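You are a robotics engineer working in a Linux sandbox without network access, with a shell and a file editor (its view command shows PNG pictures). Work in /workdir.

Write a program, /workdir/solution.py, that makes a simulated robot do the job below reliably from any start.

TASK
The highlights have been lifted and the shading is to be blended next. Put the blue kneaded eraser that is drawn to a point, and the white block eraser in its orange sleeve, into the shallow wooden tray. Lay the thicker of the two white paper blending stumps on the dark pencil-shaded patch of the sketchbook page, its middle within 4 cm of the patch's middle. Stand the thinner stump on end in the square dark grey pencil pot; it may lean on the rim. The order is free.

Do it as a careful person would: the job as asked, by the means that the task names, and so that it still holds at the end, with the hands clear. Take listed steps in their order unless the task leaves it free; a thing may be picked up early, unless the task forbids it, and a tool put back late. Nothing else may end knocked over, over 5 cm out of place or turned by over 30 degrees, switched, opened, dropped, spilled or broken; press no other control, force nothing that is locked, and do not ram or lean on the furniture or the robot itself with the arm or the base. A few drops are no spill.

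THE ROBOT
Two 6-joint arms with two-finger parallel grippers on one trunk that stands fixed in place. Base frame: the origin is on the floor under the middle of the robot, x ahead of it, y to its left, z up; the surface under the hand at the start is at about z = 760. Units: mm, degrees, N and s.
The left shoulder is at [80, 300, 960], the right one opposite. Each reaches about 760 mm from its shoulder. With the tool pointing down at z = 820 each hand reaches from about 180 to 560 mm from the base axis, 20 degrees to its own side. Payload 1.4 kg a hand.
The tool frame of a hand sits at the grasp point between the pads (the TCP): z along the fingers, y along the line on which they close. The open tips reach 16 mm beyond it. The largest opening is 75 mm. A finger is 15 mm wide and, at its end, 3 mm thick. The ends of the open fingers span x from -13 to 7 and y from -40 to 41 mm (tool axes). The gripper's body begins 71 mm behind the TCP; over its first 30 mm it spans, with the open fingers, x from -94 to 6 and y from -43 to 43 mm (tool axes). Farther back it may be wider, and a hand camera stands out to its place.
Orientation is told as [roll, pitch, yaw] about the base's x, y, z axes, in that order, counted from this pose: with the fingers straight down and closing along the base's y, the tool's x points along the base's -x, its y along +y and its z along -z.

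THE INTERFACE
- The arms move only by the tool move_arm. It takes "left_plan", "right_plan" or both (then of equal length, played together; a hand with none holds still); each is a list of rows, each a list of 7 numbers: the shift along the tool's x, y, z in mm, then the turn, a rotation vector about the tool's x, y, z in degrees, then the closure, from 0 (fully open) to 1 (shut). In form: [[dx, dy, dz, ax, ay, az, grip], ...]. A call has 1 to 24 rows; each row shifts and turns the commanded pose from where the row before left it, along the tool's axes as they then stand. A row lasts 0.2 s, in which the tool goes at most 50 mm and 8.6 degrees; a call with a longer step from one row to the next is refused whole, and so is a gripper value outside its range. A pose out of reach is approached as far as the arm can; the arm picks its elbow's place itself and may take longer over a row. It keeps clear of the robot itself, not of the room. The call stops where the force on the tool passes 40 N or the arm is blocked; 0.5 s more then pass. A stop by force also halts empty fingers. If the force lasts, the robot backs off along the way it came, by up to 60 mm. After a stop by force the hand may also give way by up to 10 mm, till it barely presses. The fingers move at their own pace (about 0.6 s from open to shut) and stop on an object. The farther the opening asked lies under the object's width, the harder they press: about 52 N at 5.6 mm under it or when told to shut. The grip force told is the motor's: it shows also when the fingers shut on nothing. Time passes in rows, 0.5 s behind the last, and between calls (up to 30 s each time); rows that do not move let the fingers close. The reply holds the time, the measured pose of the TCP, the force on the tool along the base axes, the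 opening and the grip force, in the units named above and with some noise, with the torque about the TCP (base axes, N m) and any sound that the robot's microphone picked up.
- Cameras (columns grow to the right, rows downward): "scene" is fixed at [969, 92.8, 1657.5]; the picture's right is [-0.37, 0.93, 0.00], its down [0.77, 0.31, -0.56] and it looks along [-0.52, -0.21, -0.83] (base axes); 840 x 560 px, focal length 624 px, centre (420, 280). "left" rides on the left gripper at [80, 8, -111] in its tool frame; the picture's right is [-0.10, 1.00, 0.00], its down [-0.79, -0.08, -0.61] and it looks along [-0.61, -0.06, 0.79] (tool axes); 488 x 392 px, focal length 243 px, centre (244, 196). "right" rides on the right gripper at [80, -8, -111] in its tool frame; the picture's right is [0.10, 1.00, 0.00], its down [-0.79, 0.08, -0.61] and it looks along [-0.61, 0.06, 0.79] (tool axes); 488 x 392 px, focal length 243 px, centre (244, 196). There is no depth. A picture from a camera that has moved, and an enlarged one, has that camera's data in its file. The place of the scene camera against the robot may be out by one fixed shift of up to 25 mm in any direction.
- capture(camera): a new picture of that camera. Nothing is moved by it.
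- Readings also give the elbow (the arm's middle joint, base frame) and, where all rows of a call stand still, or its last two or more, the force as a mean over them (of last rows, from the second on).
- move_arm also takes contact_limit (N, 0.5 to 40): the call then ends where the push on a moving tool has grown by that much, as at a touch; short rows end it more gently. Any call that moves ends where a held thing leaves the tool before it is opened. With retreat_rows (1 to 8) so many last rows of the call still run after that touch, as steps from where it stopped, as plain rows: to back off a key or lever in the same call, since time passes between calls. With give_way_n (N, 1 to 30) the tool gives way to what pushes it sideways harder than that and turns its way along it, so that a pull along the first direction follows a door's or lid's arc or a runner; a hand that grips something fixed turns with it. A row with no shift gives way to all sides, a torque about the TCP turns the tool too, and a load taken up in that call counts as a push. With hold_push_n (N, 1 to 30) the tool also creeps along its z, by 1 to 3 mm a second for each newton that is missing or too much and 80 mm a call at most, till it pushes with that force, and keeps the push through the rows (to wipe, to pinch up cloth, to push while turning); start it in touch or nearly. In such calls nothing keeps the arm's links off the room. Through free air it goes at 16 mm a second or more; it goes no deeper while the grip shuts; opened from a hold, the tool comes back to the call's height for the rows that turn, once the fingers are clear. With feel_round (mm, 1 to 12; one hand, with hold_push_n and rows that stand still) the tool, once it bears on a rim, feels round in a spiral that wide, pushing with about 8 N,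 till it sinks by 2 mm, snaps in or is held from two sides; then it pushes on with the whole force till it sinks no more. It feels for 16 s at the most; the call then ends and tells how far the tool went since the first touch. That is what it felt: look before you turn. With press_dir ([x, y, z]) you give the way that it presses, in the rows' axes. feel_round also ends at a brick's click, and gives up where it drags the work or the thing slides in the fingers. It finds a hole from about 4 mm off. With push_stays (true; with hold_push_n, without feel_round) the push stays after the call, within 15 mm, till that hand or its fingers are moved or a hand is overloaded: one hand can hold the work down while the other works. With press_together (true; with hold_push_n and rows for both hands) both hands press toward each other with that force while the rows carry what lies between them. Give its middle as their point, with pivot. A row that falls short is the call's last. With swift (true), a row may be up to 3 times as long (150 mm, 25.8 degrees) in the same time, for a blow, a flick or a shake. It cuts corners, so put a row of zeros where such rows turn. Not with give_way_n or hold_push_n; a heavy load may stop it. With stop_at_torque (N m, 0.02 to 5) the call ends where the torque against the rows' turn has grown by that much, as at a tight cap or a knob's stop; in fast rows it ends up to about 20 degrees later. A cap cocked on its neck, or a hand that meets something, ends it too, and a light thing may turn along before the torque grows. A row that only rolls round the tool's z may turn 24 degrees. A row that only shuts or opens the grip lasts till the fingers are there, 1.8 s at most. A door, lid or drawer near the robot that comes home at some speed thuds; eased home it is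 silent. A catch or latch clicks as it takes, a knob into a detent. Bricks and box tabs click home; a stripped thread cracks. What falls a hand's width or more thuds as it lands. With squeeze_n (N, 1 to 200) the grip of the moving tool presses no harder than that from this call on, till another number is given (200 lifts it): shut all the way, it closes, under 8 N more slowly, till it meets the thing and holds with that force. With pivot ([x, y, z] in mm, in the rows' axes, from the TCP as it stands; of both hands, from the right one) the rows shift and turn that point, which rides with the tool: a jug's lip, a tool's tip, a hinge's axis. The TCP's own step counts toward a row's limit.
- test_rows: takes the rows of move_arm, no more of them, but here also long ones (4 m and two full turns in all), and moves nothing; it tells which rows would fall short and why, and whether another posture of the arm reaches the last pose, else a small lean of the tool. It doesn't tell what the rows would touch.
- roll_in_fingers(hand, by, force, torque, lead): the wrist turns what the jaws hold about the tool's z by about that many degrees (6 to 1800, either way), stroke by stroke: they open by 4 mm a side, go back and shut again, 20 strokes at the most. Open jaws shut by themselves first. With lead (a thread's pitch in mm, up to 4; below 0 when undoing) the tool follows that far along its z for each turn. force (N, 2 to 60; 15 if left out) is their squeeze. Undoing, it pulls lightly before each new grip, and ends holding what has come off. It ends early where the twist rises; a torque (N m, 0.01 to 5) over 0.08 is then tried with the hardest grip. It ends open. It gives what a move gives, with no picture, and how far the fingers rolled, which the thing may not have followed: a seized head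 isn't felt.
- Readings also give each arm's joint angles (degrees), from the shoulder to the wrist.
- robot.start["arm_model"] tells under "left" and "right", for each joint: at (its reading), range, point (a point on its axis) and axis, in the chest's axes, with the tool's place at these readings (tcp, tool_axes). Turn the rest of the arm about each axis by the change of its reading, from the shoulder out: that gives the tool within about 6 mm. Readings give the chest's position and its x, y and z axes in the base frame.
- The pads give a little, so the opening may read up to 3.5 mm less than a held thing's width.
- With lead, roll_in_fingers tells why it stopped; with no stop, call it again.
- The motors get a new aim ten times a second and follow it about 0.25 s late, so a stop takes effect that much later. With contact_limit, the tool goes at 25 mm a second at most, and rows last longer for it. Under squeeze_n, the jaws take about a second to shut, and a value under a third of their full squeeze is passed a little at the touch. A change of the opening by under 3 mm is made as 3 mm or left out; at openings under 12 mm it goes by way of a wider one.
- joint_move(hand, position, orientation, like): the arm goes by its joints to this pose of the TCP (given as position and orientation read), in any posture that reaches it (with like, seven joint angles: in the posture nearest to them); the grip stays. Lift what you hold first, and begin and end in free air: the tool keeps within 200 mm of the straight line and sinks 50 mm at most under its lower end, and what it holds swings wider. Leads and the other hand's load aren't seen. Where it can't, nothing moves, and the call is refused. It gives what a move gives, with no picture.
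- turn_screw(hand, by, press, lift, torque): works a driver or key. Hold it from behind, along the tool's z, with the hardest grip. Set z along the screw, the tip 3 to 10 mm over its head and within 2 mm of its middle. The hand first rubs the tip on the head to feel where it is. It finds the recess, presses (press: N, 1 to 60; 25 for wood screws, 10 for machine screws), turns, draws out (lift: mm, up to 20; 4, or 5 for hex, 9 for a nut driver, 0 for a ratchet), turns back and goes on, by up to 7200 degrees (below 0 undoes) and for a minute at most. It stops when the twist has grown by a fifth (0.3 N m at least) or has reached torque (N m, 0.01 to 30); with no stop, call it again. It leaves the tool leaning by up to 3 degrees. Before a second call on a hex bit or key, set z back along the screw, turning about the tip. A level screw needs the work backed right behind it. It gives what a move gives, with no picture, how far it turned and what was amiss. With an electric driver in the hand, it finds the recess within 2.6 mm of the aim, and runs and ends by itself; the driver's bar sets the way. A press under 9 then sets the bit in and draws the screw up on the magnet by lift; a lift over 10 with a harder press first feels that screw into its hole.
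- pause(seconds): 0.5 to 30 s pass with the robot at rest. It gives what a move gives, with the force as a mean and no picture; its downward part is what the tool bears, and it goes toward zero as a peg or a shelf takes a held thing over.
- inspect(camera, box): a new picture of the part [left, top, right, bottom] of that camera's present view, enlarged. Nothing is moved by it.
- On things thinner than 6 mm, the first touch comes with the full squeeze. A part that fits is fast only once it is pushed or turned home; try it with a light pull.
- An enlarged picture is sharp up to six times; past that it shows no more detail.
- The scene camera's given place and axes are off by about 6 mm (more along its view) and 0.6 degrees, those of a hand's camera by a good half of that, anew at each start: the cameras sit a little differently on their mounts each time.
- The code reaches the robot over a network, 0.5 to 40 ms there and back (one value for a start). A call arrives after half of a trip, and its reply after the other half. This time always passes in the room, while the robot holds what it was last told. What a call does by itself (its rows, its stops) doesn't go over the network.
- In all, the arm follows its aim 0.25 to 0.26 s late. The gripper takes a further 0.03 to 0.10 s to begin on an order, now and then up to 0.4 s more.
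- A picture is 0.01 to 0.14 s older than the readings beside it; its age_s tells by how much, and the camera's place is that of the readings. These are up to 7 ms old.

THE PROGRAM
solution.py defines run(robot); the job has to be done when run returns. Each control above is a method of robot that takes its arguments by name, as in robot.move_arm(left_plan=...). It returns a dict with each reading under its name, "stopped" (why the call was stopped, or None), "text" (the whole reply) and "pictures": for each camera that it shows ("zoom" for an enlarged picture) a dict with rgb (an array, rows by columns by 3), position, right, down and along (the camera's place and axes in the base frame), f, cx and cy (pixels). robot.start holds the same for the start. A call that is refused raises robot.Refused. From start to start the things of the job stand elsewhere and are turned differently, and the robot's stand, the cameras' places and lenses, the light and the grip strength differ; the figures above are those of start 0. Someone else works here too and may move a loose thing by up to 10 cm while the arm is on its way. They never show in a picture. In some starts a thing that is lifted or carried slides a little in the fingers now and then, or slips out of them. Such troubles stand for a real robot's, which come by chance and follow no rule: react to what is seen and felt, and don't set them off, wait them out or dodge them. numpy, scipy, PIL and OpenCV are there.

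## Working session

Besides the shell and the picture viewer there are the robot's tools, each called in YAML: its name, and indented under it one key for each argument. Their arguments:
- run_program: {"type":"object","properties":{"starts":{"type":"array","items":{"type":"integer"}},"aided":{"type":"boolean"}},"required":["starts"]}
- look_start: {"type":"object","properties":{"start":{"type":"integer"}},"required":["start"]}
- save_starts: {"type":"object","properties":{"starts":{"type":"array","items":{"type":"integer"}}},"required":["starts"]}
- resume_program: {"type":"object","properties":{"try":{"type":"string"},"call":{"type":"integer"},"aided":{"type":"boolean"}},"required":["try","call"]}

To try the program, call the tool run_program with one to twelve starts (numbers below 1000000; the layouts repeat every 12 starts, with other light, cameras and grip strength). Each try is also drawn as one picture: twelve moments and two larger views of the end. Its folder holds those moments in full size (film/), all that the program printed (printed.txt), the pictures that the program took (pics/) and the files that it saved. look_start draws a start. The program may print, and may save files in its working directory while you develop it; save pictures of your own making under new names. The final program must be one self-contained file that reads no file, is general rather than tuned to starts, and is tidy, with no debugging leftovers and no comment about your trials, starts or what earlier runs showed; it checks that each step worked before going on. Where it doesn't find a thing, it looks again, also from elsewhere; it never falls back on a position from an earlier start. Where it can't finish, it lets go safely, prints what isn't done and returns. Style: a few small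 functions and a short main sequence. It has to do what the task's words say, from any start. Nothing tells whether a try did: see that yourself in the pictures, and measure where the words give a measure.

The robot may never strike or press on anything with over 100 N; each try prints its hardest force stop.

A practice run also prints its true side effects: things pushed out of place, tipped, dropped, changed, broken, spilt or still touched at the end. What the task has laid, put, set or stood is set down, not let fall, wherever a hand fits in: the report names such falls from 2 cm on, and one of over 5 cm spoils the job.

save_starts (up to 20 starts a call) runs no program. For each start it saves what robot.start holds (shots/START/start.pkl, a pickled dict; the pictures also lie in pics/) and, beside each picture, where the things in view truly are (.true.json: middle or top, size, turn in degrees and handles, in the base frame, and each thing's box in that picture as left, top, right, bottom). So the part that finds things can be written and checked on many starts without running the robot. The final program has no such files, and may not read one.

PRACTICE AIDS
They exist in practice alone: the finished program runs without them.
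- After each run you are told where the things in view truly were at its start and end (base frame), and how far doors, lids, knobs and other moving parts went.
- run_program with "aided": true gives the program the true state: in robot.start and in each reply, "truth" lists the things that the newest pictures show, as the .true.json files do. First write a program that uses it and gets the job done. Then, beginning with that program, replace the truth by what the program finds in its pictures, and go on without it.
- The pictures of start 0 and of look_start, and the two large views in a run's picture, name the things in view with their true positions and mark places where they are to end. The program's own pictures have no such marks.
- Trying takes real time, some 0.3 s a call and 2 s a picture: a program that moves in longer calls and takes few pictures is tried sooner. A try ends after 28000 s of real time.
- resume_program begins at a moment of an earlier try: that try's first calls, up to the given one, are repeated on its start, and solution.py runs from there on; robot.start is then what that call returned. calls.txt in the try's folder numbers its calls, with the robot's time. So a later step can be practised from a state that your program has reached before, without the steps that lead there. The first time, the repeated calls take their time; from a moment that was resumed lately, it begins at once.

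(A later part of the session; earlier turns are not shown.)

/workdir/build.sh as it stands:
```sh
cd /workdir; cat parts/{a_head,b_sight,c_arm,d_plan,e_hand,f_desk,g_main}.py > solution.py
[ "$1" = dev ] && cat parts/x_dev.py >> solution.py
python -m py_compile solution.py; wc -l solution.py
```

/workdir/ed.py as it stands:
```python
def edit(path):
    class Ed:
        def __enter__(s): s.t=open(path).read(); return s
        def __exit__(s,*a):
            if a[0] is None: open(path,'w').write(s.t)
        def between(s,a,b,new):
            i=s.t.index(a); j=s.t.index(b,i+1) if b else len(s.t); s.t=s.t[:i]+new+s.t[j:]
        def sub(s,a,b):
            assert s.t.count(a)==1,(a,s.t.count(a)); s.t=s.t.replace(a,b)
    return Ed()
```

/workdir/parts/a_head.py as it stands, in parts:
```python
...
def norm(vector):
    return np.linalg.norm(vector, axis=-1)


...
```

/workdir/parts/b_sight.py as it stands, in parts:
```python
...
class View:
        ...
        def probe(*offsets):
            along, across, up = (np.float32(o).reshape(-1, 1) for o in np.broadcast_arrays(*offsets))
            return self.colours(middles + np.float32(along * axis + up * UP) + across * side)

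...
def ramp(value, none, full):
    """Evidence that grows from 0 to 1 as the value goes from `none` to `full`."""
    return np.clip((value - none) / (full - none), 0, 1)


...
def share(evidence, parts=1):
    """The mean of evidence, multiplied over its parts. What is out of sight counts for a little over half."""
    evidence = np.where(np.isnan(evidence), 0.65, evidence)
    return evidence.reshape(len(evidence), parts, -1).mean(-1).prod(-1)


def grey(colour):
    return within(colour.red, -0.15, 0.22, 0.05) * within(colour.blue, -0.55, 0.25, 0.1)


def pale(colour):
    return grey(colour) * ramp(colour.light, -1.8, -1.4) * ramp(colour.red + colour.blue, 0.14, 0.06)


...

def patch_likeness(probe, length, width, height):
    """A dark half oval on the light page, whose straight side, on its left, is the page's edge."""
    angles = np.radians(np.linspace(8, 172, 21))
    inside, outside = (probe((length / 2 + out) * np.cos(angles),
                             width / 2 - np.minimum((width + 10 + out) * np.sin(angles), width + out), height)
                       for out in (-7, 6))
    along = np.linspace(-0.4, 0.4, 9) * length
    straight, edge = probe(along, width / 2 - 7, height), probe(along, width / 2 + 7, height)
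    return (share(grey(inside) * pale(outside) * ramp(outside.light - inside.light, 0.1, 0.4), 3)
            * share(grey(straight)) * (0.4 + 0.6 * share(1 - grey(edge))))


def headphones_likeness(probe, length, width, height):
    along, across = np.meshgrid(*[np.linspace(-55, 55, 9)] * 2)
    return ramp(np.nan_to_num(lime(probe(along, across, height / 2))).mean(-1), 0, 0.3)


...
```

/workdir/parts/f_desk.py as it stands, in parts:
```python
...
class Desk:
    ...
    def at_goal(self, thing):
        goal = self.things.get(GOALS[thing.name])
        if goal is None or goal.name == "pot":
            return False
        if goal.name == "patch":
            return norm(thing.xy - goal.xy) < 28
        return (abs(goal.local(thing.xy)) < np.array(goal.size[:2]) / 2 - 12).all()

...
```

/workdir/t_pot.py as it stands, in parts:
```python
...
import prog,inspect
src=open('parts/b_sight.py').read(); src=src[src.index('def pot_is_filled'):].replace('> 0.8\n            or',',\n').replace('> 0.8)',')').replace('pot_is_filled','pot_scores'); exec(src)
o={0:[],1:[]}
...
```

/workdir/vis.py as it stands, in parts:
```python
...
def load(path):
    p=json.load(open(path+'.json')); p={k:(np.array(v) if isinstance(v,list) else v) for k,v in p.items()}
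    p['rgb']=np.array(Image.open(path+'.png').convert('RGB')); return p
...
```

run_program:
  starts: [48,52,45,43,47]
  aided: true

```text
start 48: the program ran to its end; ended at 357 s after 256 calls; force stops 0; side effects: none; picture: runs/017_start48/film.png
truly, at the start (base frame, mm): pointed kneaded eraser middle [384.0, -195.0, 772.0]; wooden tool tray middle [338.0, 7.0, 769.0], turned -3.0 degrees; white block eraser middle [468.0, 132.0, 766.0], turned -78.0 degrees; thick blending stump middle [460.0, -320.0, 771.0], turned -180.0 degrees; sketchbook middle [499.0, -314.0, 763.0], turned 179.0 degrees; thin blending stump middle [638.0, 151.0, 764.0], turned -36.0 degrees; pencil pot middle [717.0, 5.0, 809.0], turned 10.0 degrees; phone volume key middle [477.0, -238.0, 771.0], slid to -0.0 (shut 0.0, open 1.0); mobile phone middle [516.0, -199.0, 771.0], turned 179.0 degrees; thin paper sheet middle [555.0, -310.0, 765.0], its own corners [[709.0, -104.0, 764.0], [432.0, -85.0, 765.0], [401.0, -522.0, 765.0], [680.0, -514.0, 765.0]], 100% lying open; plain wooden pencil middle [724.0, -439.0, 763.0], turned 85.0 degrees; round kneaded eraser middle [779.0, -396.0, 769.0]; clear wrapper middle [783.0, -402.0, 761.0], its own corners [[802.0, -386.0, 760.0], [764.0, -377.0, 760.0], [765.0, -419.0, 761.0], [806.0, -423.0, 762.0]], 100% lying open; yellow pencil middle [680.0, -598.0, 764.0], turned -108.0 degrees; dark green pencil middle [701.0, -585.0, 764.0], turned -102.0 degrees; keyed ear cup middle [821.0, -222.0, 800.0], turned to 0.0 degrees (shut 0.0, open 95.0)
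truly, at the end (base frame, mm): pointed kneaded eraser middle [309.0, 18.0, 772.0]; wooden tool tray middle [339.0, 12.0, 769.0], turned -3.0 degrees; white block eraser middle [380.0, 14.0, 770.0], turned -31.0 degrees; thick blending stump middle [397.0, -204.0, 771.0], turned -93.0 degrees; sketchbook middle [499.0, -314.0, 763.0], turned 179.0 degrees; thin blending stump middle [685.0, 26.0, 827.0], turned -33.0 degrees; pencil pot middle [715.0, 6.0, 809.0], turned 11.0 degrees; pencil shaving middle [315.0, -473.0, 761.0], turned -180.0 degrees; sketchbook cover middle [482.0, -744.0, 763.0], turned to -0.0 degrees (shut 180.0, open 0.0)
truly, parts that move: phone volume key slides from 0 (shut) to 1 (open) mm: -0 at the start, -0 to -0 on the way, -0 at the end; keyed ear cup turns from 0 (shut) to 95 (open) degrees: 0 at the start, 0 to 0 on the way, 0 at the end; sketchbook cover turns from 180 (shut) to 0 (open) degrees: 0 at the start, 0 to 0 on the way, -0 at the end; plain ear cup turns from 0 (shut) to 95 (open) degrees: 0 at the start, 0 to 0 on the way, 0 at the end; phone power key slides from 0 (shut) to 1 (open) mm: -0 at the start, -0 to -0 on the way, -0 at the end
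The kneaded eraser is at the tray.
The block eraser is at the tray.
The thick stump is at the patch.
The thin stump is at the pot.

start 52: the program ran to its end; ended at 284 s after 191 calls; force stops 0; side effects: none; picture: runs/017_start52/film.png
truly, at the start (base frame, mm): pointed kneaded eraser middle [613.0, 102.0, 773.0]; wooden tool tray middle [462.0, -117.0, 769.0], turned 82.0 degrees; white block eraser middle [330.0, -84.0, 766.0], turned -16.0 degrees; thick blending stump middle [685.0, -25.0, 771.0], turned 178.0 degrees; sketchbook middle [724.0, -20.0, 763.0], turned 177.0 degrees; thin blending stump middle [223.0, -17.0, 764.0], turned 106.0 degrees; pencil pot middle [439.0, 175.0, 809.0], turned -91.0 degrees; plain ear cup middle [580.0, 299.0, 801.0], turned to 0.0 degrees (shut 0.0, open 95.0); folding headphones middle [618.0, 312.0, 784.0], turned -90.0 degrees; keyed ear cup middle [672.0, 321.0, 800.0], turned to 0.0 degrees (shut 0.0, open 95.0); sketchbook cover middle [693.0, -450.0, 755.0], turned to -2.0 degrees (shut 180.0, open 0.0); mobile phone middle [745.0, 94.0, 771.0], turned 177.0 degrees; eraser case lid middle [697.0, 580.0, 787.0], turned to -0.0 degrees (shut 0.0, open 120.0); eraser case middle [700.0, 580.0, 773.0], turned -90.0 degrees
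truly, at the end (base frame, mm): pointed kneaded eraser middle [478.0, -82.0, 771.0]; wooden tool tray middle [466.0, -116.0, 769.0], turned 82.0 degrees; white block eraser middle [460.0, -151.0, 770.0], turned -68.0 degrees; thick blending stump middle [605.0, 77.0, 771.0], turned -131.0 degrees; sketchbook middle [725.0, -21.0, 763.0], turned 177.0 degrees; thin blending stump middle [466.0, 149.0, 827.0], turned 130.0 degrees; pencil pot middle [440.0, 174.0, 809.0], turned -90.0 degrees; orange pencil middle [400.0, 900.0, 764.0], turned -90.0 degrees
truly, parts that move: plain ear cup turns from 0 (shut) to 95 (open) degrees: 0 at the start, 0 to 0 on the way, 0 at the end; keyed ear cup turns from 0 (shut) to 95 (open) degrees: 0 at the start, 0 to 0 on the way, 0 at the end; sketchbook cover turns from 180 (shut) to 0 (open) degrees: -2 at the start, -2 to -2 on the way, -2 at the end; eraser case lid turns from 0 (shut) to 120 (open) degrees: -0 at the start, -0 to -0 on the way, -0 at the end; phone volume key slides from 0 (shut) to 1 (open) mm: -0 at the start, -0 to -0 on the way, -0 at the end; headphones power key slides from 0 (shut) to 1 (open) mm: -0 at the start, -0 to -0 on the way, -0 at the end; phone power key slides from 0 (shut) to 1 (open) mm: -0 at the start, -0 to -0 on the way, -0 at the end
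The kneaded eraser is at the tray.
The block eraser is at the tray.
The thick stump is at the patch.
The thin stump is at the pot.

start 45: the program ran to its end; ended at 291 s after 203 calls; force stops 0; side effects: none; picture: runs/017_start45/film.png
truly, at the start (base frame, mm): pointed kneaded eraser middle [536.0, -127.0, 772.0]; wooden tool tray middle [333.0, 16.0, 769.0], turned -13.0 degrees; white block eraser middle [415.0, 188.0, 766.0], turned 78.0 degrees; thick blending stump middle [417.0, -211.0, 771.0], turned 94.0 degrees; sketchbook middle [426.0, -249.0, 763.0], turned 93.0 degrees; thin blending stump middle [495.0, 172.0, 764.0], turned 120.0 degrees; pencil pot middle [688.0, 51.0, 809.0], turned -178.0 degrees; thin paper sheet middle [433.0, -306.0, 765.0], its own corners [[649.0, -444.0, 764.0], [649.0, -167.0, 765.0], [211.0, -167.0, 765.0], [239.0, -444.0, 765.0]], 100% lying open; phone volume key middle [500.0, -222.0, 771.0], slid to -0.0 (shut 0.0, open 1.0); mobile phone middle [542.0, -259.0, 771.0], turned 93.0 degrees; plain wooden pencil middle [674.0, -439.0, 763.0], turned 85.0 degrees; round kneaded eraser middle [729.0, -396.0, 769.0]; clear wrapper middle [733.0, -402.0, 761.0], its own corners [[752.0, -386.0, 760.0], [714.0, -377.0, 760.0], [715.0, -419.0, 761.0], [756.0, -423.0, 762.0]], 100% lying open; keyed ear cup middle [771.0, -222.0, 800.0], turned to 0.0 degrees (shut 0.0, open 95.0); yellow pencil middle [630.0, -598.0, 764.0], turned -108.0 degrees; dark green pencil middle [651.0, -585.0, 764.0], turned -102.0 degrees
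truly, at the end (base frame, mm): pointed kneaded eraser middle [369.0, 9.0, 771.0]; wooden tool tray middle [333.0, 14.0, 769.0], turned -13.0 degrees; white block eraser middle [303.0, 30.0, 770.0], turned 35.0 degrees; thick blending stump middle [526.0, -128.0, 771.0], turned -2.0 degrees; sketchbook middle [426.0, -249.0, 763.0], turned 93.0 degrees; thin blending stump middle [717.0, 25.0, 827.0], turned 139.0 degrees; pencil pot middle [689.0, 50.0, 809.0], turned -177.0 degrees; thin paper sheet middle [434.0, -307.0, 765.0], its own corners [[650.0, -445.0, 764.0], [649.0, -168.0, 765.0], [211.0, -169.0, 765.0], [239.0, -446.0, 764.0]], 100% lying open
truly, parts that move: phone volume key slides from 0 (shut) to 1 (open) mm: -0 at the start, -0 to -0 on the way, -0 at the end; keyed ear cup turns from 0 (shut) to 95 (open) degrees: 0 at the start, 0 to 0 on the way, 0 at the end; plain ear cup turns from 0 (shut) to 95 (open) degrees: 0 at the start, 0 to 0 on the way, 0 at the end; phone power key slides from 0 (shut) to 1 (open) mm: -0 at the start, -0 to -0 on the way, -0 at the end; sketchbook cover turns from 180 (shut) to 0 (open) degrees: -2 at the start, -2 to -2 on the way, -2 at the end; headphones power key slides from 0 (shut) to 1 (open) mm: -0 at the start, -0 to -0 on the way, -0 at the end
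The kneaded eraser is at the tray.
The block eraser is at the tray.
The thick stump is at the patch.
The thin stump is at the pot.

start 43: the program ran to its end; ended at 356 s after 253 calls; force stops 0; side effects: none; picture: runs/017_start43/film.png
truly, at the start (base frame, mm): pointed kneaded eraser middle [384.0, -195.0, 772.0]; wooden tool tray middle [365.0, 71.0, 769.0], turned 13.0 degrees; white block eraser middle [483.0, 194.0, 766.0], turned -166.0 degrees; thick blending stump middle [460.0, -320.0, 771.0], turned -180.0 degrees; sketchbook middle [499.0, -314.0, 763.0], turned 179.0 degrees; thin blending stump middle [599.0, 174.0, 764.0], turned 132.0 degrees; pencil pot middle [626.0, 11.0, 809.0], turned -176.0 degrees; phone volume key middle [477.0, -238.0, 771.0], slid to -0.0 (shut 0.0, open 1.0); mobile phone middle [516.0, -199.0, 771.0], turned 179.0 degrees; thin paper sheet middle [555.0, -310.0, 765.0], its own corners [[709.0, -104.0, 764.0], [432.0, -85.0, 765.0], [401.0, -522.0, 765.0], [680.0, -514.0, 765.0]], 100% lying open; plain wooden pencil middle [724.0, -439.0, 763.0], turned 85.0 degrees; white eraser chip middle [752.0, -166.0, 762.0], turned -180.0 degrees; round kneaded eraser middle [779.0, -396.0, 769.0]; clear wrapper middle [783.0, -402.0, 761.0], its own corners [[802.0, -386.0, 760.0], [764.0, -377.0, 760.0], [765.0, -419.0, 761.0], [806.0, -423.0, 762.0]], 100% lying open; yellow pencil middle [680.0, -598.0, 764.0], turned -108.0 degrees; dark green pencil middle [701.0, -585.0, 764.0], turned -102.0 degrees
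truly, at the end (base frame, mm): pointed kneaded eraser middle [322.0, 66.0, 771.0]; wooden tool tray middle [365.0, 69.0, 769.0], turned 13.0 degrees; white block eraser middle [394.0, 78.0, 770.0], turned -166.0 degrees; thick blending stump middle [375.0, -200.0, 771.0], turned -94.0 degrees; sketchbook middle [499.0, -314.0, 763.0], turned 179.0 degrees; thin blending stump middle [598.0, 35.0, 827.0], turned 139.0 degrees; pencil pot middle [626.0, 11.0, 809.0], turned -176.0 degrees; sketchbook cover middle [482.0, -744.0, 763.0], turned to -0.0 degrees (shut 180.0, open 0.0)
truly, parts that move: phone volume key slides from 0 (shut) to 1 (open) mm: -0 at the start, -0 to -0 on the way, -0 at the end; sketchbook cover turns from 180 (shut) to 0 (open) degrees: 0 at the start, 0 to 0 on the way, -0 at the end; plain ear cup turns from 0 (shut) to 95 (open) degrees: 0 at the start, 0 to 0 on the way, 0 at the end; keyed ear cup turns from 0 (shut) to 95 (open) degrees: 0 at the start, 0 to 0 on the way, 0 at the end; phone power key slides from 0 (shut) to 1 (open) mm: -0 at the start, -0 to -0 on the way, -0 at the end; headphones power key slides from 0 (shut) to 1 (open) mm: -0 at the start, -0 to -0 on the way, -0 at the end
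The kneaded eraser is at the tray.
The block eraser is at the tray.
The thick stump is at the patch.
The thin stump is at the pot.

start 47: the program ran to its end; ended at 287 s after 204 calls; force stops 0; side effects: none; picture: runs/017_start47/film.png
truly, at the start (base frame, mm): pointed kneaded eraser middle [334.0, -95.0, 772.0]; wooden tool tray middle [352.0, 100.0, 769.0], turned 168.0 degrees; white block eraser middle [322.0, 255.0, 766.0], turned -96.0 degrees; thick blending stump middle [410.0, -220.0, 771.0], turned -180.0 degrees; sketchbook middle [449.0, -214.0, 763.0], turned 179.0 degrees; thin blending stump middle [418.0, 259.0, 764.0], turned -67.0 degrees; pencil pot middle [705.0, 109.0, 809.0], turned -42.0 degrees; thin paper sheet middle [505.0, -210.0, 765.0], its own corners [[659.0, -4.0, 764.0], [382.0, 15.0, 765.0], [351.0, -422.0, 765.0], [630.0, -414.0, 765.0]], 100% lying open; phone volume key middle [427.0, -138.0, 771.0], slid to -0.0 (shut 0.0, open 1.0); phone power key middle [427.0, -110.0, 771.0], slid to -0.0 (shut 0.0, open 1.0); mobile phone middle [466.0, -99.0, 771.0], turned 179.0 degrees; plain wooden pencil middle [674.0, -339.0, 763.0], turned 85.0 degrees; yellow pencil middle [630.0, -498.0, 764.0], turned -108.0 degrees; dark green pencil middle [651.0, -485.0, 764.0], turned -102.0 degrees; sketchbook cover middle [432.0, -644.0, 763.0], turned to 0.0 degrees (shut 180.0, open 0.0); keyed ear cup middle [771.0, -122.0, 800.0], turned to 0.0 degrees (shut 0.0, open 95.0)
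truly, at the end (base frame, mm): pointed kneaded eraser middle [316.0, 106.0, 771.0]; wooden tool tray middle [351.0, 99.0, 769.0], turned 168.0 degrees; white block eraser middle [383.0, 85.0, 770.0], turned -41.0 degrees; thick blending stump middle [340.0, -101.0, 771.0], turned -98.0 degrees; sketchbook middle [449.0, -214.0, 763.0], turned 179.0 degrees; thin blending stump middle [743.0, 110.0, 827.0], turned 6.0 degrees; pencil pot middle [706.0, 109.0, 809.0], turned -43.0 degrees; sketchbook cover middle [432.0, -644.0, 763.0], turned to -0.0 degrees (shut 180.0, open 0.0)
truly, parts that move: phone volume key slides from 0 (shut) to 1 (open) mm: -0 at the start, -0 to -0 on the way, -0 at the end; phone power key slides from 0 (shut) to 1 (open) mm: -0 at the start, -0 to -0 on the way, -0 at the end; sketchbook cover turns from 180 (shut) to 0 (open) degrees: 0 at the start, 0 to 0 on the way, -0 at the end; keyed ear cup turns from 0 (shut) to 95 (open) degrees: 0 at the start, 0 to 0 on the way, 0 at the end; plain ear cup turns from 0 (shut) to 95 (open) degrees: 0 at the start, 0 to 0 on the way, 0 at the end
The kneaded eraser is at the tray.
The block eraser is at the tray.
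The thick stump is at the patch.
The thin stump is at the pot.
```

View /workdir/runs/017_start52/film.png

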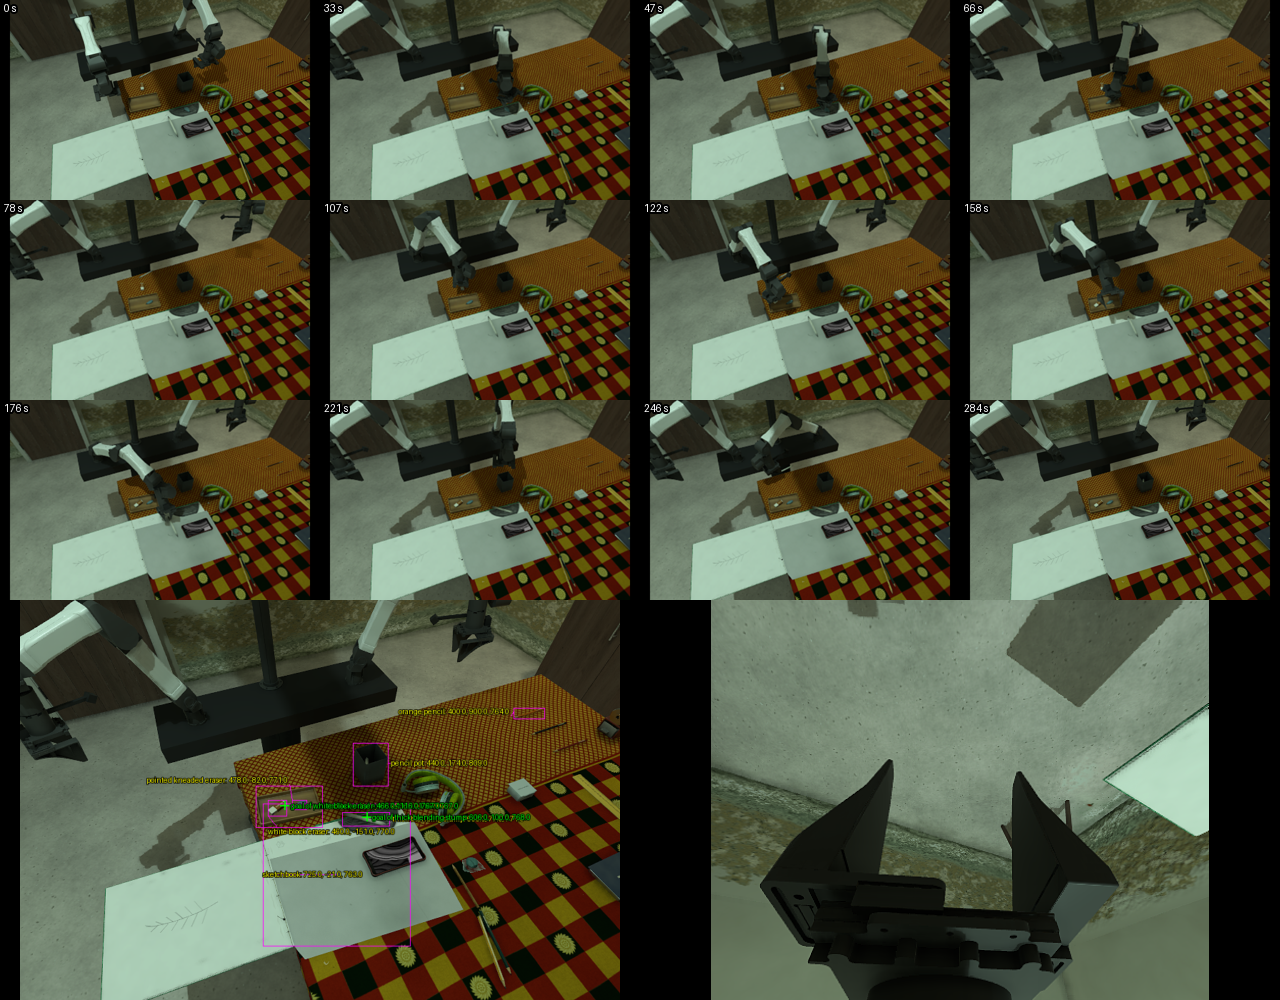

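```bash
cd /workdir && cat runs/017_start52/dbg.txt | cut -c1-220 | sed -n 18,50p; ls runs/017_start52 runs/017_start52/film; cat shots/0/pics/*scene*.true.json 2>/dev/null | python -c "
import json,sys
d=json.load(sys.stdin)
for t in (d if isinstance(d,list) else d.get('things',d)): print(t if isinstance(t,str) else t.get('name'), end='; ')"
```

```text
69  recog tray 0.82 (9,6,2) 0.0
79  touch [0. 0. 4.] 20.4
87  sight survey knead 1.00 (-3,-6,0)
87  sight survey block 1.00 (-5,-6,-3)
87 survey [11. -9.] ['block', 'knead'] headp 1.00 [551. 328.] -7|tray 1.00 (1,0,-0)|patch 1.00 [616. 103.] 84|pot 0.89 (-6,-1,3)|knead 1.00 (-3,-6,0)|block 1.00 (-5,-6,-3)|thick 0.79 (2,-4,-1)|thin  0.95 (8,7,1)
87 plan thick stump right 50 0 40 6 
90  recog thick 0.71 (-2,-6,4) 16.0
94  sight pick thick 0.42 (-4,-2,5)
97  sight pick None
106  touch [ 1.  0. -1.] 35.5
109  gap 10.8
111  recog patch 0.81 [604.  92.] 81 16.0
121  touch [ 2.  2. 12.] 10.8
130  sight survey knead 1.00 (-1,-6,0)
130  sight survey block 1.00 (-4,-6,-3)
130  sight survey thick 0.63 (-3,-7,-2)
130 survey [ 11. -10.] ['block', 'knead', 'thick'] headp 1.00 [565. 328.] -8|tray 1.00 (-1,0,-0)|patch 0.93 [617. 100.] 82|pot 0.89 (-3,-1,-1)|knead 1.00 (-1,-6,0)|block 1.00 (-4,-6,-3)|thick 0.63 (-3,-7,-2)|thin  0.94 (
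130 plan thin stump left -42 0 -10 0 
133  recog thin  1.00 (-11,4,-2) -8.0
137  sight pick thin  0.83 (-11,8,-2)
140  sight pick thin  0.79 (-9,9,-2)
147  touch [ 1. -1.  9.] 31.7
150  gap 6.7
156  sight hover_over_pot pot 0.97 (-2,-3,-3)
156  foot [-2. -1.  1.] [439. 176. 918.] {'centre': [445.0, 166.0, 975.0], 'yaw': 141.0, 'tilt': 80, 'foot_top_z': [910.0, 1040.0]}
163  foot [-2.  1.  2.] [436. 179. 876.] {'centre': [443.0, 171.0, 934.0], 'yaw': 143.0, 'tilt': 79, 'foot_top_z': [869.0, 999.0]}
174  touch [ 2. -2.  7.] 6.7
182  touch [ 2. -0.  0.] 6.7
191  sight survey knead 1.00 (1,-6,0)
191  sight survey block 1.00 (-1,-6,-3)
191  sight survey thick 0.61 (-4,-5,-1)
191 survey [ 12. -13.] ['block', 'knead', 'thick', 'thin '] headp 1.00 [565. 326.] -8|tray 1.00 (-3,-1,-0)|patch 0.93 [617.  98.] 82|pot 0.88 (-3,-3,-2)|knead 1.00 (1,-6,0)|block 1.00 (-1,-6,-3)|thick 0.61 (-4,-5,-1)
191 end kneaded eraser [35. -7.] 771.0 None
runs/017_start52:
calls.txt
dbg.txt
film
film.png
log.pkl
pics
printed.txt
solution.py

runs/017_start52/film:
00_0s.png
01_33s.png
02_47s.png
03_66s.png
04_78s.png
05_107s.png
06_122s.png
07_158s.png
08_176s.png
09_221s.png
10_246s.png
11_284s.png
pointed kneaded eraser; wooden tool tray; white block eraser; thick blending stump; sketchbook; thin blending stump; pencil pot; phone volume key; mobile phone; thin paper sheet; plain wooden pencil; round kneaded eraser; clear wrapper; yellow pencil; dark green pencil; keyed ear cup; 
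```

```bash
cd /workdir && cat > /tmp/e3.py <<'EOF'
import sys; sys.path.insert(0,'/workdir')
from ed import edit
with edit('parts/b_sight.py') as e:
    e.between('def patch_likeness','def headphones_likeness','''def patch_likeness(probe, length, width, height):
    """A dark half oval on the light page, whose straight side, on its left, is the page's edge."""
    angles, left = np.radians(np.linspace(8, 172, 21)), 0.38 * width
    inside, outside = (probe((length / 2 + out) * np.cos(angles),
                             left - np.minimum((width + 10 + out) * np.sin(angles), width + out), height)
                       for out in (-7, 6))
    along = np.linspace(-0.4, 0.4, 9) * length
    straight, edge = probe(along, left - 7, height), probe(along, left + 7, height)
    return (share(grey(inside) * pale(outside) * ramp(outside.light - inside.light, 0.1, 0.4), 3)
            * share(grey(straight)) * (0.4 + 0.6 * share(1 - grey(edge))))


''')
with edit('parts/f_desk.py') as e:
    e.sub('return norm(thing.xy - goal.xy) < 28','return norm(thing.xy - goal.xy) < 27')
EOF
python /tmp/e3.py && bash build.sh dev && cat t_ev.py && python t_ev.py 2>&1 | tail -30; grep -l MOVED runs/*/dbg.txt | wc -l;  grep -h MOVED runs/01*/dbg.txt | cut -c1-120 | head -30
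```

```text
1186 solution.py
# chance events: things that jump while no hand holds them
from data import *
from prog import *
for r in sys.argv[1:] or sorted(x[5:] for x in glob.glob('runs/0*') if x[5:8]>='005'):
    try: LL=L(r)
    except Exception: continue
    last={}; 
    for i,e in enumerate(LL):
        R=e['reply']
        for n,T in e['truth'].items():
            c=np.array(T['centre'])
            if n in last and norm(c-last[n])>12:
                near=[norm(np.array(R[s+'_position'])-c) for s in MIRROR if s+'_position' in R and R[s+'_finger_gap']<40]
                if not near or min(near)>90: print(r,i,n,last[n],'->',c,e['tag'][-50:])
            last[n]=c
005_start3 191 thin stump [622.  69. 828.] -> [618.  93. 822.] 
005_start3 192 thin stump [618.  93. 822.] -> [621.  75. 806.] 
005_start4 27 kneaded eraser [607. 110. 807.] -> [607. 109. 774.] 
008_start2 46 kneaded eraser [326.  14. 775.] -> [325.  26. 774.] 
008_start5 160 pot [625. 118. 809.] -> [657. 105. 809.] 
008_start5 161 pot [657. 105. 809.] -> [675. 107. 809.] 
008_start5 184 thin stump [645. 109. 823.] -> [643.  51. 764.] 
011_start24 228 thin stump [711.  -9. 827.] -> [699.  -6. 825.] fer/stand/let_go/rise/reach/follow/play:thin stump
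011_start25 199 thin stump [599.  70. 826.] -> [591.  79. 824.] fer/stand/let_go/rise/reach/follow/play:thin stump
4
127 MOVED kneaded eraser [-6.  9. -2.] transfer/transfer/lay/set_down/touch_down/reach/follow/play
128 MOVED kneaded eraser [-3. -4.  1.] transfer/transfer/lay/set_down/touch_down/reach/follow/play
129 MOVED kneaded eraser [-2. -3.  3.] transfer/transfer/lay/set_down/touch_down/reach/follow/play
139 MOVED kneaded eraser [-3.  2. -2.] transfer/transfer/lay/set_down/let_go/rise/reach/follow/play
115 MOVED kneaded eraser [9. 3. 1.] transfer/transfer/lay/set_down/lower_to/reach/follow/play
117 MOVED kneaded eraser [-1.  5. -3.] transfer/transfer/lay/set_down/touch_down/reach/follow/play
124 MOVED kneaded eraser [5. 2. 0.] transfer/transfer/lay/set_down/let_go/set_gap/play
130 MOVED kneaded eraser [-4. -1. -1.] transfer/transfer/lay/set_down/touch_down/reach/follow/play
131 MOVED kneaded eraser [ 3. 13.  0.] transfer/transfer/lay/set_down/touch_down/reach/follow/play
331 MOVED thick stump [ 6. -4.  0.] transfer/transfer/pick/shut/set_gap/play
```

run_program:
  starts: [1001,1002,1004,1006,1009,1011]

```text
start 1001: the program ran to its end; ended at 346 s after 253 calls; force stops 0; side effects: none; picture: runs/018_start1001/film.png
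truly, at the start (base frame, mm): pointed kneaded eraser middle [384.0, -145.0, 772.0]; wooden tool tray middle [420.0, 30.0, 769.0], turned -180.0 degrees; white block eraser middle [427.0, 144.0, 766.0], turned -76.0 degrees; thick blending stump middle [460.0, -270.0, 771.0], turned 180.0 degrees; sketchbook middle [499.0, -264.0, 763.0], turned 179.0 degrees; thin blending stump middle [519.0, 163.0, 764.0], turned 57.0 degrees; pencil pot middle [625.0, 118.0, 809.0], turned 105.0 degrees; thin paper sheet middle [555.0, -260.0, 765.0], its own corners [[709.0, -54.0, 764.0], [432.0, -35.0, 765.0], [401.0, -472.0, 765.0], [680.0, -464.0, 765.0]], 100% lying open; mobile phone middle [516.0, -149.0, 771.0], turned 179.0 degrees; yellow pencil middle [680.0, -548.0, 764.0], turned -108.0 degrees; dark green pencil middle [701.0, -535.0, 764.0], turned -102.0 degrees; sketchbook cover middle [482.0, -694.0, 763.0], turned to 0.0 degrees (shut 180.0, open 0.0); keyed ear cup middle [821.0, -172.0, 800.0], turned to 0.0 degrees (shut 0.0, open 95.0)
truly, at the end (base frame, mm): pointed kneaded eraser middle [387.0, 41.0, 771.0]; wooden tool tray middle [420.0, 32.0, 769.0], turned 180.0 degrees; white block eraser middle [454.0, 41.0, 770.0], turned -45.0 degrees; thick blending stump middle [384.0, -160.0, 771.0], turned -101.0 degrees; sketchbook middle [499.0, -264.0, 763.0], turned 179.0 degrees; thin blending stump middle [660.0, 100.0, 827.0], turned -34.0 degrees; pencil pot middle [627.0, 117.0, 809.0], turned 107.0 degrees; sketchbook cover middle [482.0, -694.0, 763.0], turned to -0.0 degrees (shut 180.0, open 0.0)
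truly, parts that move: sketchbook cover turns from 180 (shut) to 0 (open) degrees: 0 at the start, 0 to 0 on the way, -0 at the end; keyed ear cup turns from 0 (shut) to 95 (open) degrees: 0 at the start, 0 to 0 on the way, 0 at the end; plain ear cup turns from 0 (shut) to 95 (open) degrees: 0 at the start, 0 to 0 on the way, 0 at the end; phone volume key slides from 0 (shut) to 1 (open) mm: -0 at the start, -0 to -0 on the way, -0 at the end; phone power key slides from 0 (shut) to 1 (open) mm: -0 at the start, -0 to -0 on the way, -0 at the end
The kneaded eraser is at the tray.
The block eraser is at the tray.
The thick stump is at the patch.
The thin stump is at the pot.

start 1002: the program ran to its end; ended at 291 s after 204 calls; force stops 0; side effects: none; picture: runs/018_start1002/film.png
truly, at the start (base frame, mm): pointed kneaded eraser middle [384.0, -145.0, 772.0]; wooden tool tray middle [404.0, 52.0, 769.0], turned 176.0 degrees; white block eraser middle [443.0, 251.0, 766.0], turned -96.0 degrees; thick blending stump middle [460.0, -270.0, 771.0], turned -180.0 degrees; sketchbook middle [499.0, -264.0, 763.0], turned 179.0 degrees; thin blending stump middle [530.0, 212.0, 764.0], turned -88.0 degrees; pencil pot middle [594.0, 79.0, 809.0], turned 168.0 degrees; phone volume key middle [477.0, -188.0, 771.0], slid to -0.0 (shut 0.0, open 1.0); thin paper sheet middle [555.0, -260.0, 765.0], its own corners [[709.0, -54.0, 764.0], [432.0, -35.0, 765.0], [401.0, -472.0, 765.0], [680.0, -464.0, 765.0]], 100% lying open; mobile phone middle [516.0, -149.0, 771.0], turned 179.0 degrees; plain wooden pencil middle [724.0, -389.0, 763.0], turned 85.0 degrees; yellow pencil middle [680.0, -548.0, 764.0], turned -108.0 degrees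; dark green pencil middle [701.0, -535.0, 764.0], turned -102.0 degrees; round kneaded eraser middle [779.0, -346.0, 769.0]; clear wrapper middle [783.0, -352.0, 761.0], its own corners [[802.0, -336.0, 760.0], [764.0, -327.0, 760.0], [765.0, -369.0, 761.0], [806.0, -373.0, 762.0]], 100% lying open; sketchbook cover middle [482.0, -694.0, 763.0], turned to 0.0 degrees (shut 180.0, open 0.0)
truly, at the end (base frame, mm): pointed kneaded eraser middle [356.0, 59.0, 771.0]; wooden tool tray middle [404.0, 52.0, 769.0], turned 176.0 degrees; white block eraser middle [433.0, 51.0, 770.0], turned -169.0 degrees; thick blending stump middle [374.0, -153.0, 771.0], turned -97.0 degrees; sketchbook middle [499.0, -264.0, 763.0], turned 179.0 degrees; thin blending stump middle [615.0, 46.0, 828.0], turned 127.0 degrees; pencil pot middle [595.0, 78.0, 809.0], turned 168.0 degrees; sketchbook cover middle [482.0, -694.0, 763.0], turned to -0.0 degrees (shut 180.0, open 0.0)
truly, parts that move: phone volume key slides from 0 (shut) to 1 (open) mm: -0 at the start, -0 to -0 on the way, -0 at the end; sketchbook cover turns from 180 (shut) to 0 (open) degrees: 0 at the start, 0 to 0 on the way, -0 at the end; plain ear cup turns from 0 (shut) to 95 (open) degrees: 0 at the start, 0 to 0 on the way, 0 at the end; keyed ear cup turns from 0 (shut) to 95 (open) degrees: 0 at the start, 0 to 0 on the way, 0 at the end; phone power key slides from 0 (shut) to 1 (open) mm: -0 at the start, -0 to -0 on the way, -0 at the end; headphones power key slides from 0 (shut) to 1 (open) mm: -0 at the start, -0 to -0 on the way, -0 at the end
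The kneaded eraser is at the tray.
The block eraser is at the tray.
The thick stump is at the patch.
The thin stump is at the pot.

start 1004: the program ran to its end; ended at 347 s after 250 calls; force stops 0; side effects: none; picture: runs/018_start1004/film.png
truly, at the start (base frame, mm): pointed kneaded eraser middle [384.0, -145.0, 772.0]; wooden tool tray middle [355.0, 65.0, 769.0], turned 11.0 degrees; white block eraser middle [382.0, 234.0, 766.0], turned -79.0 degrees; thick blending stump middle [460.0, -270.0, 771.0], turned -180.0 degrees; sketchbook middle [499.0, -264.0, 763.0], turned 179.0 degrees; thin blending stump middle [572.0, 232.0, 764.0], turned -163.0 degrees; pencil pot middle [724.0, 71.0, 809.0], turned -84.0 degrees; phone volume key middle [477.0, -188.0, 771.0], slid to -0.0 (shut 0.0, open 1.0); thin paper sheet middle [555.0, -260.0, 765.0], its own corners [[709.0, -54.0, 764.0], [432.0, -35.0, 765.0], [401.0, -472.0, 765.0], [680.0, -464.0, 765.0]], 100% lying open; mobile phone middle [516.0, -149.0, 771.0], turned 179.0 degrees; yellow pencil middle [680.0, -548.0, 764.0], turned -108.0 degrees; sketchbook cover middle [482.0, -694.0, 763.0], turned to 0.0 degrees (shut 180.0, open 0.0)
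truly, at the end (base frame, mm): pointed kneaded eraser middle [315.0, 53.0, 771.0]; wooden tool tray middle [355.0, 65.0, 769.0], turned 12.0 degrees; white block eraser middle [393.0, 75.0, 770.0], turned -140.0 degrees; thick blending stump middle [379.0, -156.0, 771.0], turned -100.0 degrees; sketchbook middle [499.0, -264.0, 763.0], turned 179.0 degrees; thin blending stump middle [757.0, 48.0, 827.0], turned 141.0 degrees; pencil pot middle [727.0, 69.0, 809.0], turned -81.0 degrees; sketchbook cover middle [482.0, -694.0, 763.0], turned to -0.0 degrees (shut 180.0, open 0.0)
truly, parts that move: phone volume key slides from 0 (shut) to 1 (open) mm: -0 at the start, -0 to -0 on the way, -0 at the end; sketchbook cover turns from 180 (shut) to 0 (open) degrees: 0 at the start, 0 to 0 on the way, -0 at the end; plain ear cup turns from 0 (shut) to 95 (open) degrees: 0 at the start, 0 to 0 on the way, 0 at the end; keyed ear cup turns from 0 (shut) to 95 (open) degrees: 0 at the start, 0 to 0 on the way, 0 at the end; phone power key slides from 0 (shut) to 1 (open) mm: -0 at the start, -0 to -0 on the way, -0 at the end
The kneaded eraser is at the tray.
The block eraser is at the tray.
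The thick stump is at the patch.
The thin stump is at the pot.

start 1006: the program ran to its end; ended at 289 s after 214 calls; force stops 0; side effects: none; picture: runs/018_start1006/film.png
truly, at the start (base frame, mm): pointed kneaded eraser middle [384.0, -95.0, 772.0]; wooden tool tray middle [436.0, 92.0, 769.0], turned 1.0 degrees; white block eraser middle [392.0, 249.0, 766.0], turned 127.0 degrees; thick blending stump middle [460.0, -220.0, 771.0], turned -180.0 degrees; sketchbook middle [499.0, -214.0, 763.0], turned 179.0 degrees; thin blending stump middle [471.0, 248.0, 764.0], turned 66.0 degrees; pencil pot middle [683.0, 173.0, 809.0], turned -69.0 degrees; pencil shaving middle [315.0, -373.0, 761.0], turned -180.0 degrees; phone volume key middle [477.0, -138.0, 771.0], slid to -0.0 (shut 0.0, open 1.0); thin paper sheet middle [555.0, -210.0, 765.0], its own corners [[709.0, -4.0, 764.0], [432.0, 15.0, 765.0], [401.0, -422.0, 765.0], [680.0, -414.0, 765.0]], 100% lying open; mobile phone middle [516.0, -99.0, 771.0], turned 179.0 degrees; plain wooden pencil middle [724.0, -339.0, 763.0], turned 85.0 degrees; sketchbook cover middle [482.0, -644.0, 763.0], turned to 0.0 degrees (shut 180.0, open 0.0)
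truly, at the end (base frame, mm): pointed kneaded eraser middle [408.0, 98.0, 771.0]; wooden tool tray middle [435.0, 93.0, 769.0], turned 0.0 degrees; white block eraser middle [473.0, 90.0, 770.0], turned 124.0 degrees; thick blending stump middle [385.0, -112.0, 771.0], turned -99.0 degrees; sketchbook middle [499.0, -214.0, 763.0], turned 179.0 degrees; thin blending stump middle [720.0, 159.0, 827.0], turned -18.0 degrees; pencil pot middle [686.0, 172.0, 809.0], turned -66.0 degrees; sketchbook cover middle [482.0, -644.0, 763.0], turned to -0.0 degrees (shut 180.0, open 0.0)
truly, parts that move: phone volume key slides from 0 (shut) to 1 (open) mm: -0 at the start, -0 to -0 on the way, -0 at the end; sketchbook cover turns from 180 (shut) to 0 (open) degrees: 0 at the start, 0 to 0 on the way, -0 at the end; plain ear cup turns from 0 (shut) to 95 (open) degrees: 0 at the start, 0 to 0 on the way, 0 at the end; keyed ear cup turns from 0 (shut) to 95 (open) degrees: 0 at the start, 0 to 0 on the way, 0 at the end; phone power key slides from 0 (shut) to 1 (open) mm: -0 at the start, -0 to -0 on the way, -0 at the end
The kneaded eraser is at the tray.
The block eraser is at the tray.
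The thick stump is at the patch.
The thin stump is at the pot.

start 1009: the program ran to its end; ended at 282 s after 205 calls; force stops 0; side effects: none; picture: runs/018_start1009/film.png
truly, at the start (base frame, mm): pointed kneaded eraser middle [384.0, -195.0, 772.0]; wooden tool tray middle [387.0, 6.0, 769.0], turned -160.0 degrees; white block eraser middle [440.0, 185.0, 766.0], turned -153.0 degrees; thick blending stump middle [460.0, -320.0, 771.0], turned -180.0 degrees; sketchbook middle [499.0, -314.0, 763.0], turned 179.0 degrees; thin blending stump middle [420.0, 240.0, 764.0], turned 8.0 degrees; pencil pot middle [584.0, 50.0, 809.0], turned 125.0 degrees; phone volume key middle [477.0, -238.0, 771.0], slid to -0.0 (shut 0.0, open 1.0); mobile phone middle [516.0, -199.0, 771.0], turned 179.0 degrees; thin paper sheet middle [555.0, -310.0, 765.0], its own corners [[709.0, -104.0, 764.0], [432.0, -85.0, 765.0], [401.0, -522.0, 765.0], [680.0, -514.0, 765.0]], 100% lying open; plain wooden pencil middle [724.0, -439.0, 763.0], turned 85.0 degrees; round kneaded eraser middle [779.0, -396.0, 769.0]; clear wrapper middle [783.0, -402.0, 761.0], its own corners [[802.0, -386.0, 760.0], [764.0, -377.0, 760.0], [765.0, -419.0, 761.0], [806.0, -423.0, 762.0]], 100% lying open; yellow pencil middle [680.0, -598.0, 764.0], turned -108.0 degrees; headphones power key middle [811.0, -202.0, 831.0], slid to -0.0 (shut 0.0, open 1.0); dark green pencil middle [701.0, -585.0, 764.0], turned -102.0 degrees
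truly, at the end (base frame, mm): pointed kneaded eraser middle [350.0, -2.0, 772.0]; wooden tool tray middle [387.0, 7.0, 769.0], turned -160.0 degrees; white block eraser middle [420.0, 28.0, 770.0], turned -146.0 degrees; thick blending stump middle [380.0, -208.0, 771.0], turned -94.0 degrees; sketchbook middle [499.0, -314.0, 763.0], turned 179.0 degrees; thin blending stump middle [621.0, 42.0, 827.0], turned -6.0 degrees; pencil pot middle [585.0, 50.0, 809.0], turned 125.0 degrees; pencil shaving middle [315.0, -473.0, 761.0], turned -180.0 degrees; sketchbook cover middle [482.0, -744.0, 763.0], turned to -0.0 degrees (shut 180.0, open 0.0)
truly, parts that move: phone volume key slides from 0 (shut) to 1 (open) mm: -0 at the start, -0 to -0 on the way, -0 at the end; headphones power key slides from 0 (shut) to 1 (open) mm: -0 at the start, -0 to -0 on the way, -0 at the end; sketchbook cover turns from 180 (shut) to 0 (open) degrees: 0 at the start, 0 to 0 on the way, -0 at the end; plain ear cup turns from 0 (shut) to 95 (open) degrees: 0 at the start, 0 to 0 on the way, 0 at the end; keyed ear cup turns from 0 (shut) to 95 (open) degrees: 0 at the start, 0 to 0 on the way, 0 at the end; phone power key slides from 0 (shut) to 1 (open) mm: -0 at the start, -0 to -0 on the way, -0 at the end
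The kneaded eraser is at the tray.
The block eraser is at the tray.
The thick stump is at the patch.
The thin stump is at the pot.

start 1011: the program ran to its end; ended at 277 s after 199 calls; force stops 0; side effects: none; picture: runs/018_start1011/film.png
truly, at the start (base frame, mm): pointed kneaded eraser middle [384.0, -145.0, 772.0]; wooden tool tray middle [370.0, 74.0, 769.0], turned -37.0 degrees; white block eraser middle [428.0, 275.0, 766.0], turned 58.0 degrees; thick blending stump middle [460.0, -270.0, 771.0], turned -180.0 degrees; sketchbook middle [499.0, -264.0, 763.0], turned 179.0 degrees; thin blending stump middle [519.0, 221.0, 764.0], turned -73.0 degrees; pencil pot middle [628.0, 69.0, 809.0], turned -22.0 degrees; phone volume key middle [477.0, -188.0, 771.0], slid to -0.0 (shut 0.0, open 1.0); thin paper sheet middle [555.0, -260.0, 765.0], its own corners [[709.0, -54.0, 764.0], [432.0, -35.0, 765.0], [401.0, -472.0, 765.0], [680.0, -464.0, 765.0]], 100% lying open; mobile phone middle [516.0, -149.0, 771.0], turned 179.0 degrees; plain wooden pencil middle [724.0, -389.0, 763.0], turned 85.0 degrees; yellow pencil middle [680.0, -548.0, 764.0], turned -108.0 degrees; dark green pencil middle [701.0, -535.0, 764.0], turned -102.0 degrees; sketchbook cover middle [482.0, -694.0, 763.0], turned to 0.0 degrees (shut 180.0, open 0.0)
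truly, at the end (base frame, mm): pointed kneaded eraser middle [335.0, 101.0, 771.0]; wooden tool tray middle [369.0, 73.0, 769.0], turned -37.0 degrees; white block eraser middle [403.0, 56.0, 770.0], turned -22.0 degrees; thick blending stump middle [374.0, -150.0, 771.0], turned -99.0 degrees; sketchbook middle [499.0, -264.0, 763.0], turned 179.0 degrees; thin blending stump middle [664.0, 85.0, 827.0], turned -166.0 degrees; pencil pot middle [629.0, 69.0, 809.0], turned -22.0 degrees; sketchbook cover middle [482.0, -694.0, 763.0], turned to -0.0 degrees (shut 180.0, open 0.0)
truly, parts that move: phone volume key slides from 0 (shut) to 1 (open) mm: -0 at the start, -0 to -0 on the way, -0 at the end; sketchbook cover turns from 180 (shut) to 0 (open) degrees: 0 at the start, 0 to 0 on the way, -0 at the end; plain ear cup turns from 0 (shut) to 95 (open) degrees: 0 at the start, 0 to 0 on the way, 0 at the end; keyed ear cup turns from 0 (shut) to 95 (open) degrees: 0 at the start, 0 to 0 on the way, 0 at the end; phone power key slides from 0 (shut) to 1 (open) mm: -0 at the start, -0 to -0 on the way, -0 at the end
The kneaded eraser is at the tray.
The block eraser is at the tray.
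The thick stump is at the patch.
The thin stump is at the pot.
```

```bash
cd /workdir; for d in runs/018_*; do echo == $d; grep -E "plan|recog|SETBACK|STOP|gap|foot|sight pick" $d/dbg.txt | sed -E 's/^[0-9]+ +//; s/\[[^]]*\] None//; s/sight pick [a-z]+ +/p/; s/recog ([a-z]+) +/\1 /; s/ \[[^]]*\] -?[0-9]+//; s/ (eraser|stump)//' | tr '\n' '|' | cut -c1-900; echo; done
```

```text
== runs/018_start1001
plan kneaded right -4 0 0 0 |knead 1.00 8.0|p1.00|p1.00|gap 21.3|tray 0.75 0.0|plan block left 0 180 10 0 |block 1.00 0.0|p1.00|p1.00|gap 20.2|tray 0.74 8.0|plan thick right 0 180 0 0 |thick 0.66 8.0|p0.69|p0.67|gap 10.9|patch 0.47 -8.0|plan thick right 0 180 10 0 |thick 0.62 8.0|p0.60|p0.69|gap 10.9|patch 0.59 -8.0|plan thin left 42 180 0 -6 |thin 0.96 0.0|p0.68|p0.75|gap 7.0|foot [12.  9. -6.] |foot [12. 10. -6.] |

== runs/018_start1002
plan kneaded right -4 0 0 0 |knead 1.00 0.0|p1.00|p1.00|gap 21.3|tray 0.75 0.0|plan block left 10 0 0 0 |block 1.00 0.0|p1.00|p1.00|gap 20.3|tray 0.77 0.0|plan thick right 0 180 0 0 |thick 0.68 -8.0|p0.74|p0.48|gap 10.9|patch 0.51 -8.0|plan thin left 42 180 -10 0 |thin 1.00 -8.0|p0.83|p0.79|gap 6.8|foot [-2.  5. -2.] |foot [-5. -1.  2.] |

== runs/018_start1004
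plan kneaded right -4 180 0 0 |knead 1.00 0.0|p1.00|p1.00|gap 21.2|tray 0.76 0.0|plan block left 0 180 0 0 |block 1.00 0.0|p1.00|p1.00|gap 20.5|tray 0.73 -8.0|plan thick right 0 180 0 0 |thick 0.51 -8.0|p0.54|sight pick None|gap 10.8|patch 0.60 -8.0|plan thin left -20 180 10 0 RELAY|thin 1.00 -8.0|p1.00|p1.00|gap 6.7|plan thin left 42 180 0 0 |thin 1.00 -8.0|p0.79|p0.79|gap 6.7|foot [-9. -8.  2.] |foot [-9. -9.  2.] |

== runs/018_start1006
plan kneaded left -4 180 20 0 |knead 0.92 0.0|p0.64|sight pick None|gap 21.4|tray 0.78 -16.0|plan block left 0 0 0 0 |block 1.00 0.0|p1.00|p1.00|gap 20.1|tray 0.86 -8.0|plan thick right 0 180 0 0 |thick 0.55 8.0|sight pick None|p0.42|gap 10.8|patch 0.48 0.0|plan thin left 42 180 0 0 |thin 0.87 -8.0|p0.79|p0.79|gap 6.8|foot [-17.   4.   7.] |foot [-16.   3.   6.] |

== runs/018_start1009
plan kneaded right -4 180 0 0 |knead 1.00 8.0|p1.00|p1.00|gap 21.2|tray 0.71 -8.0|plan block left 10 0 0 0 |block 1.00 0.0|p0.97|p0.97|gap 20.2|tray 0.79 -8.0|plan thick right 0 180 0 0 |thick 0.67 0.0|p0.64|p0.58|gap 11.0|patch 0.62 0.0|plan thin left 42 180 0 0 |thin 0.92 -8.0|p0.82|p0.79|gap 6.5|foot None |foot [-17.  13.   7.] |

== runs/018_start1011
plan kneaded right -4 0 0 0 |knead 1.00 0.0|p1.00|p1.00|gap 21.1|tray 0.77 0.0|plan block left 0 180 0 0 |block 0.91 0.0|p1.00|p0.63|gap 20.8|tray 0.78 -8.0|plan thick right 0 180 0 0 |thick 0.51 0.0|p0.74|p0.74|gap 10.9|patch 0.56 -8.0|plan thin left 42 180 -10 0 |thin 0.95 -8.0|p0.79|p0.79|gap 6.6|foot [-8.  0.  8.] |foot [-9. -2.  7.] |
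```

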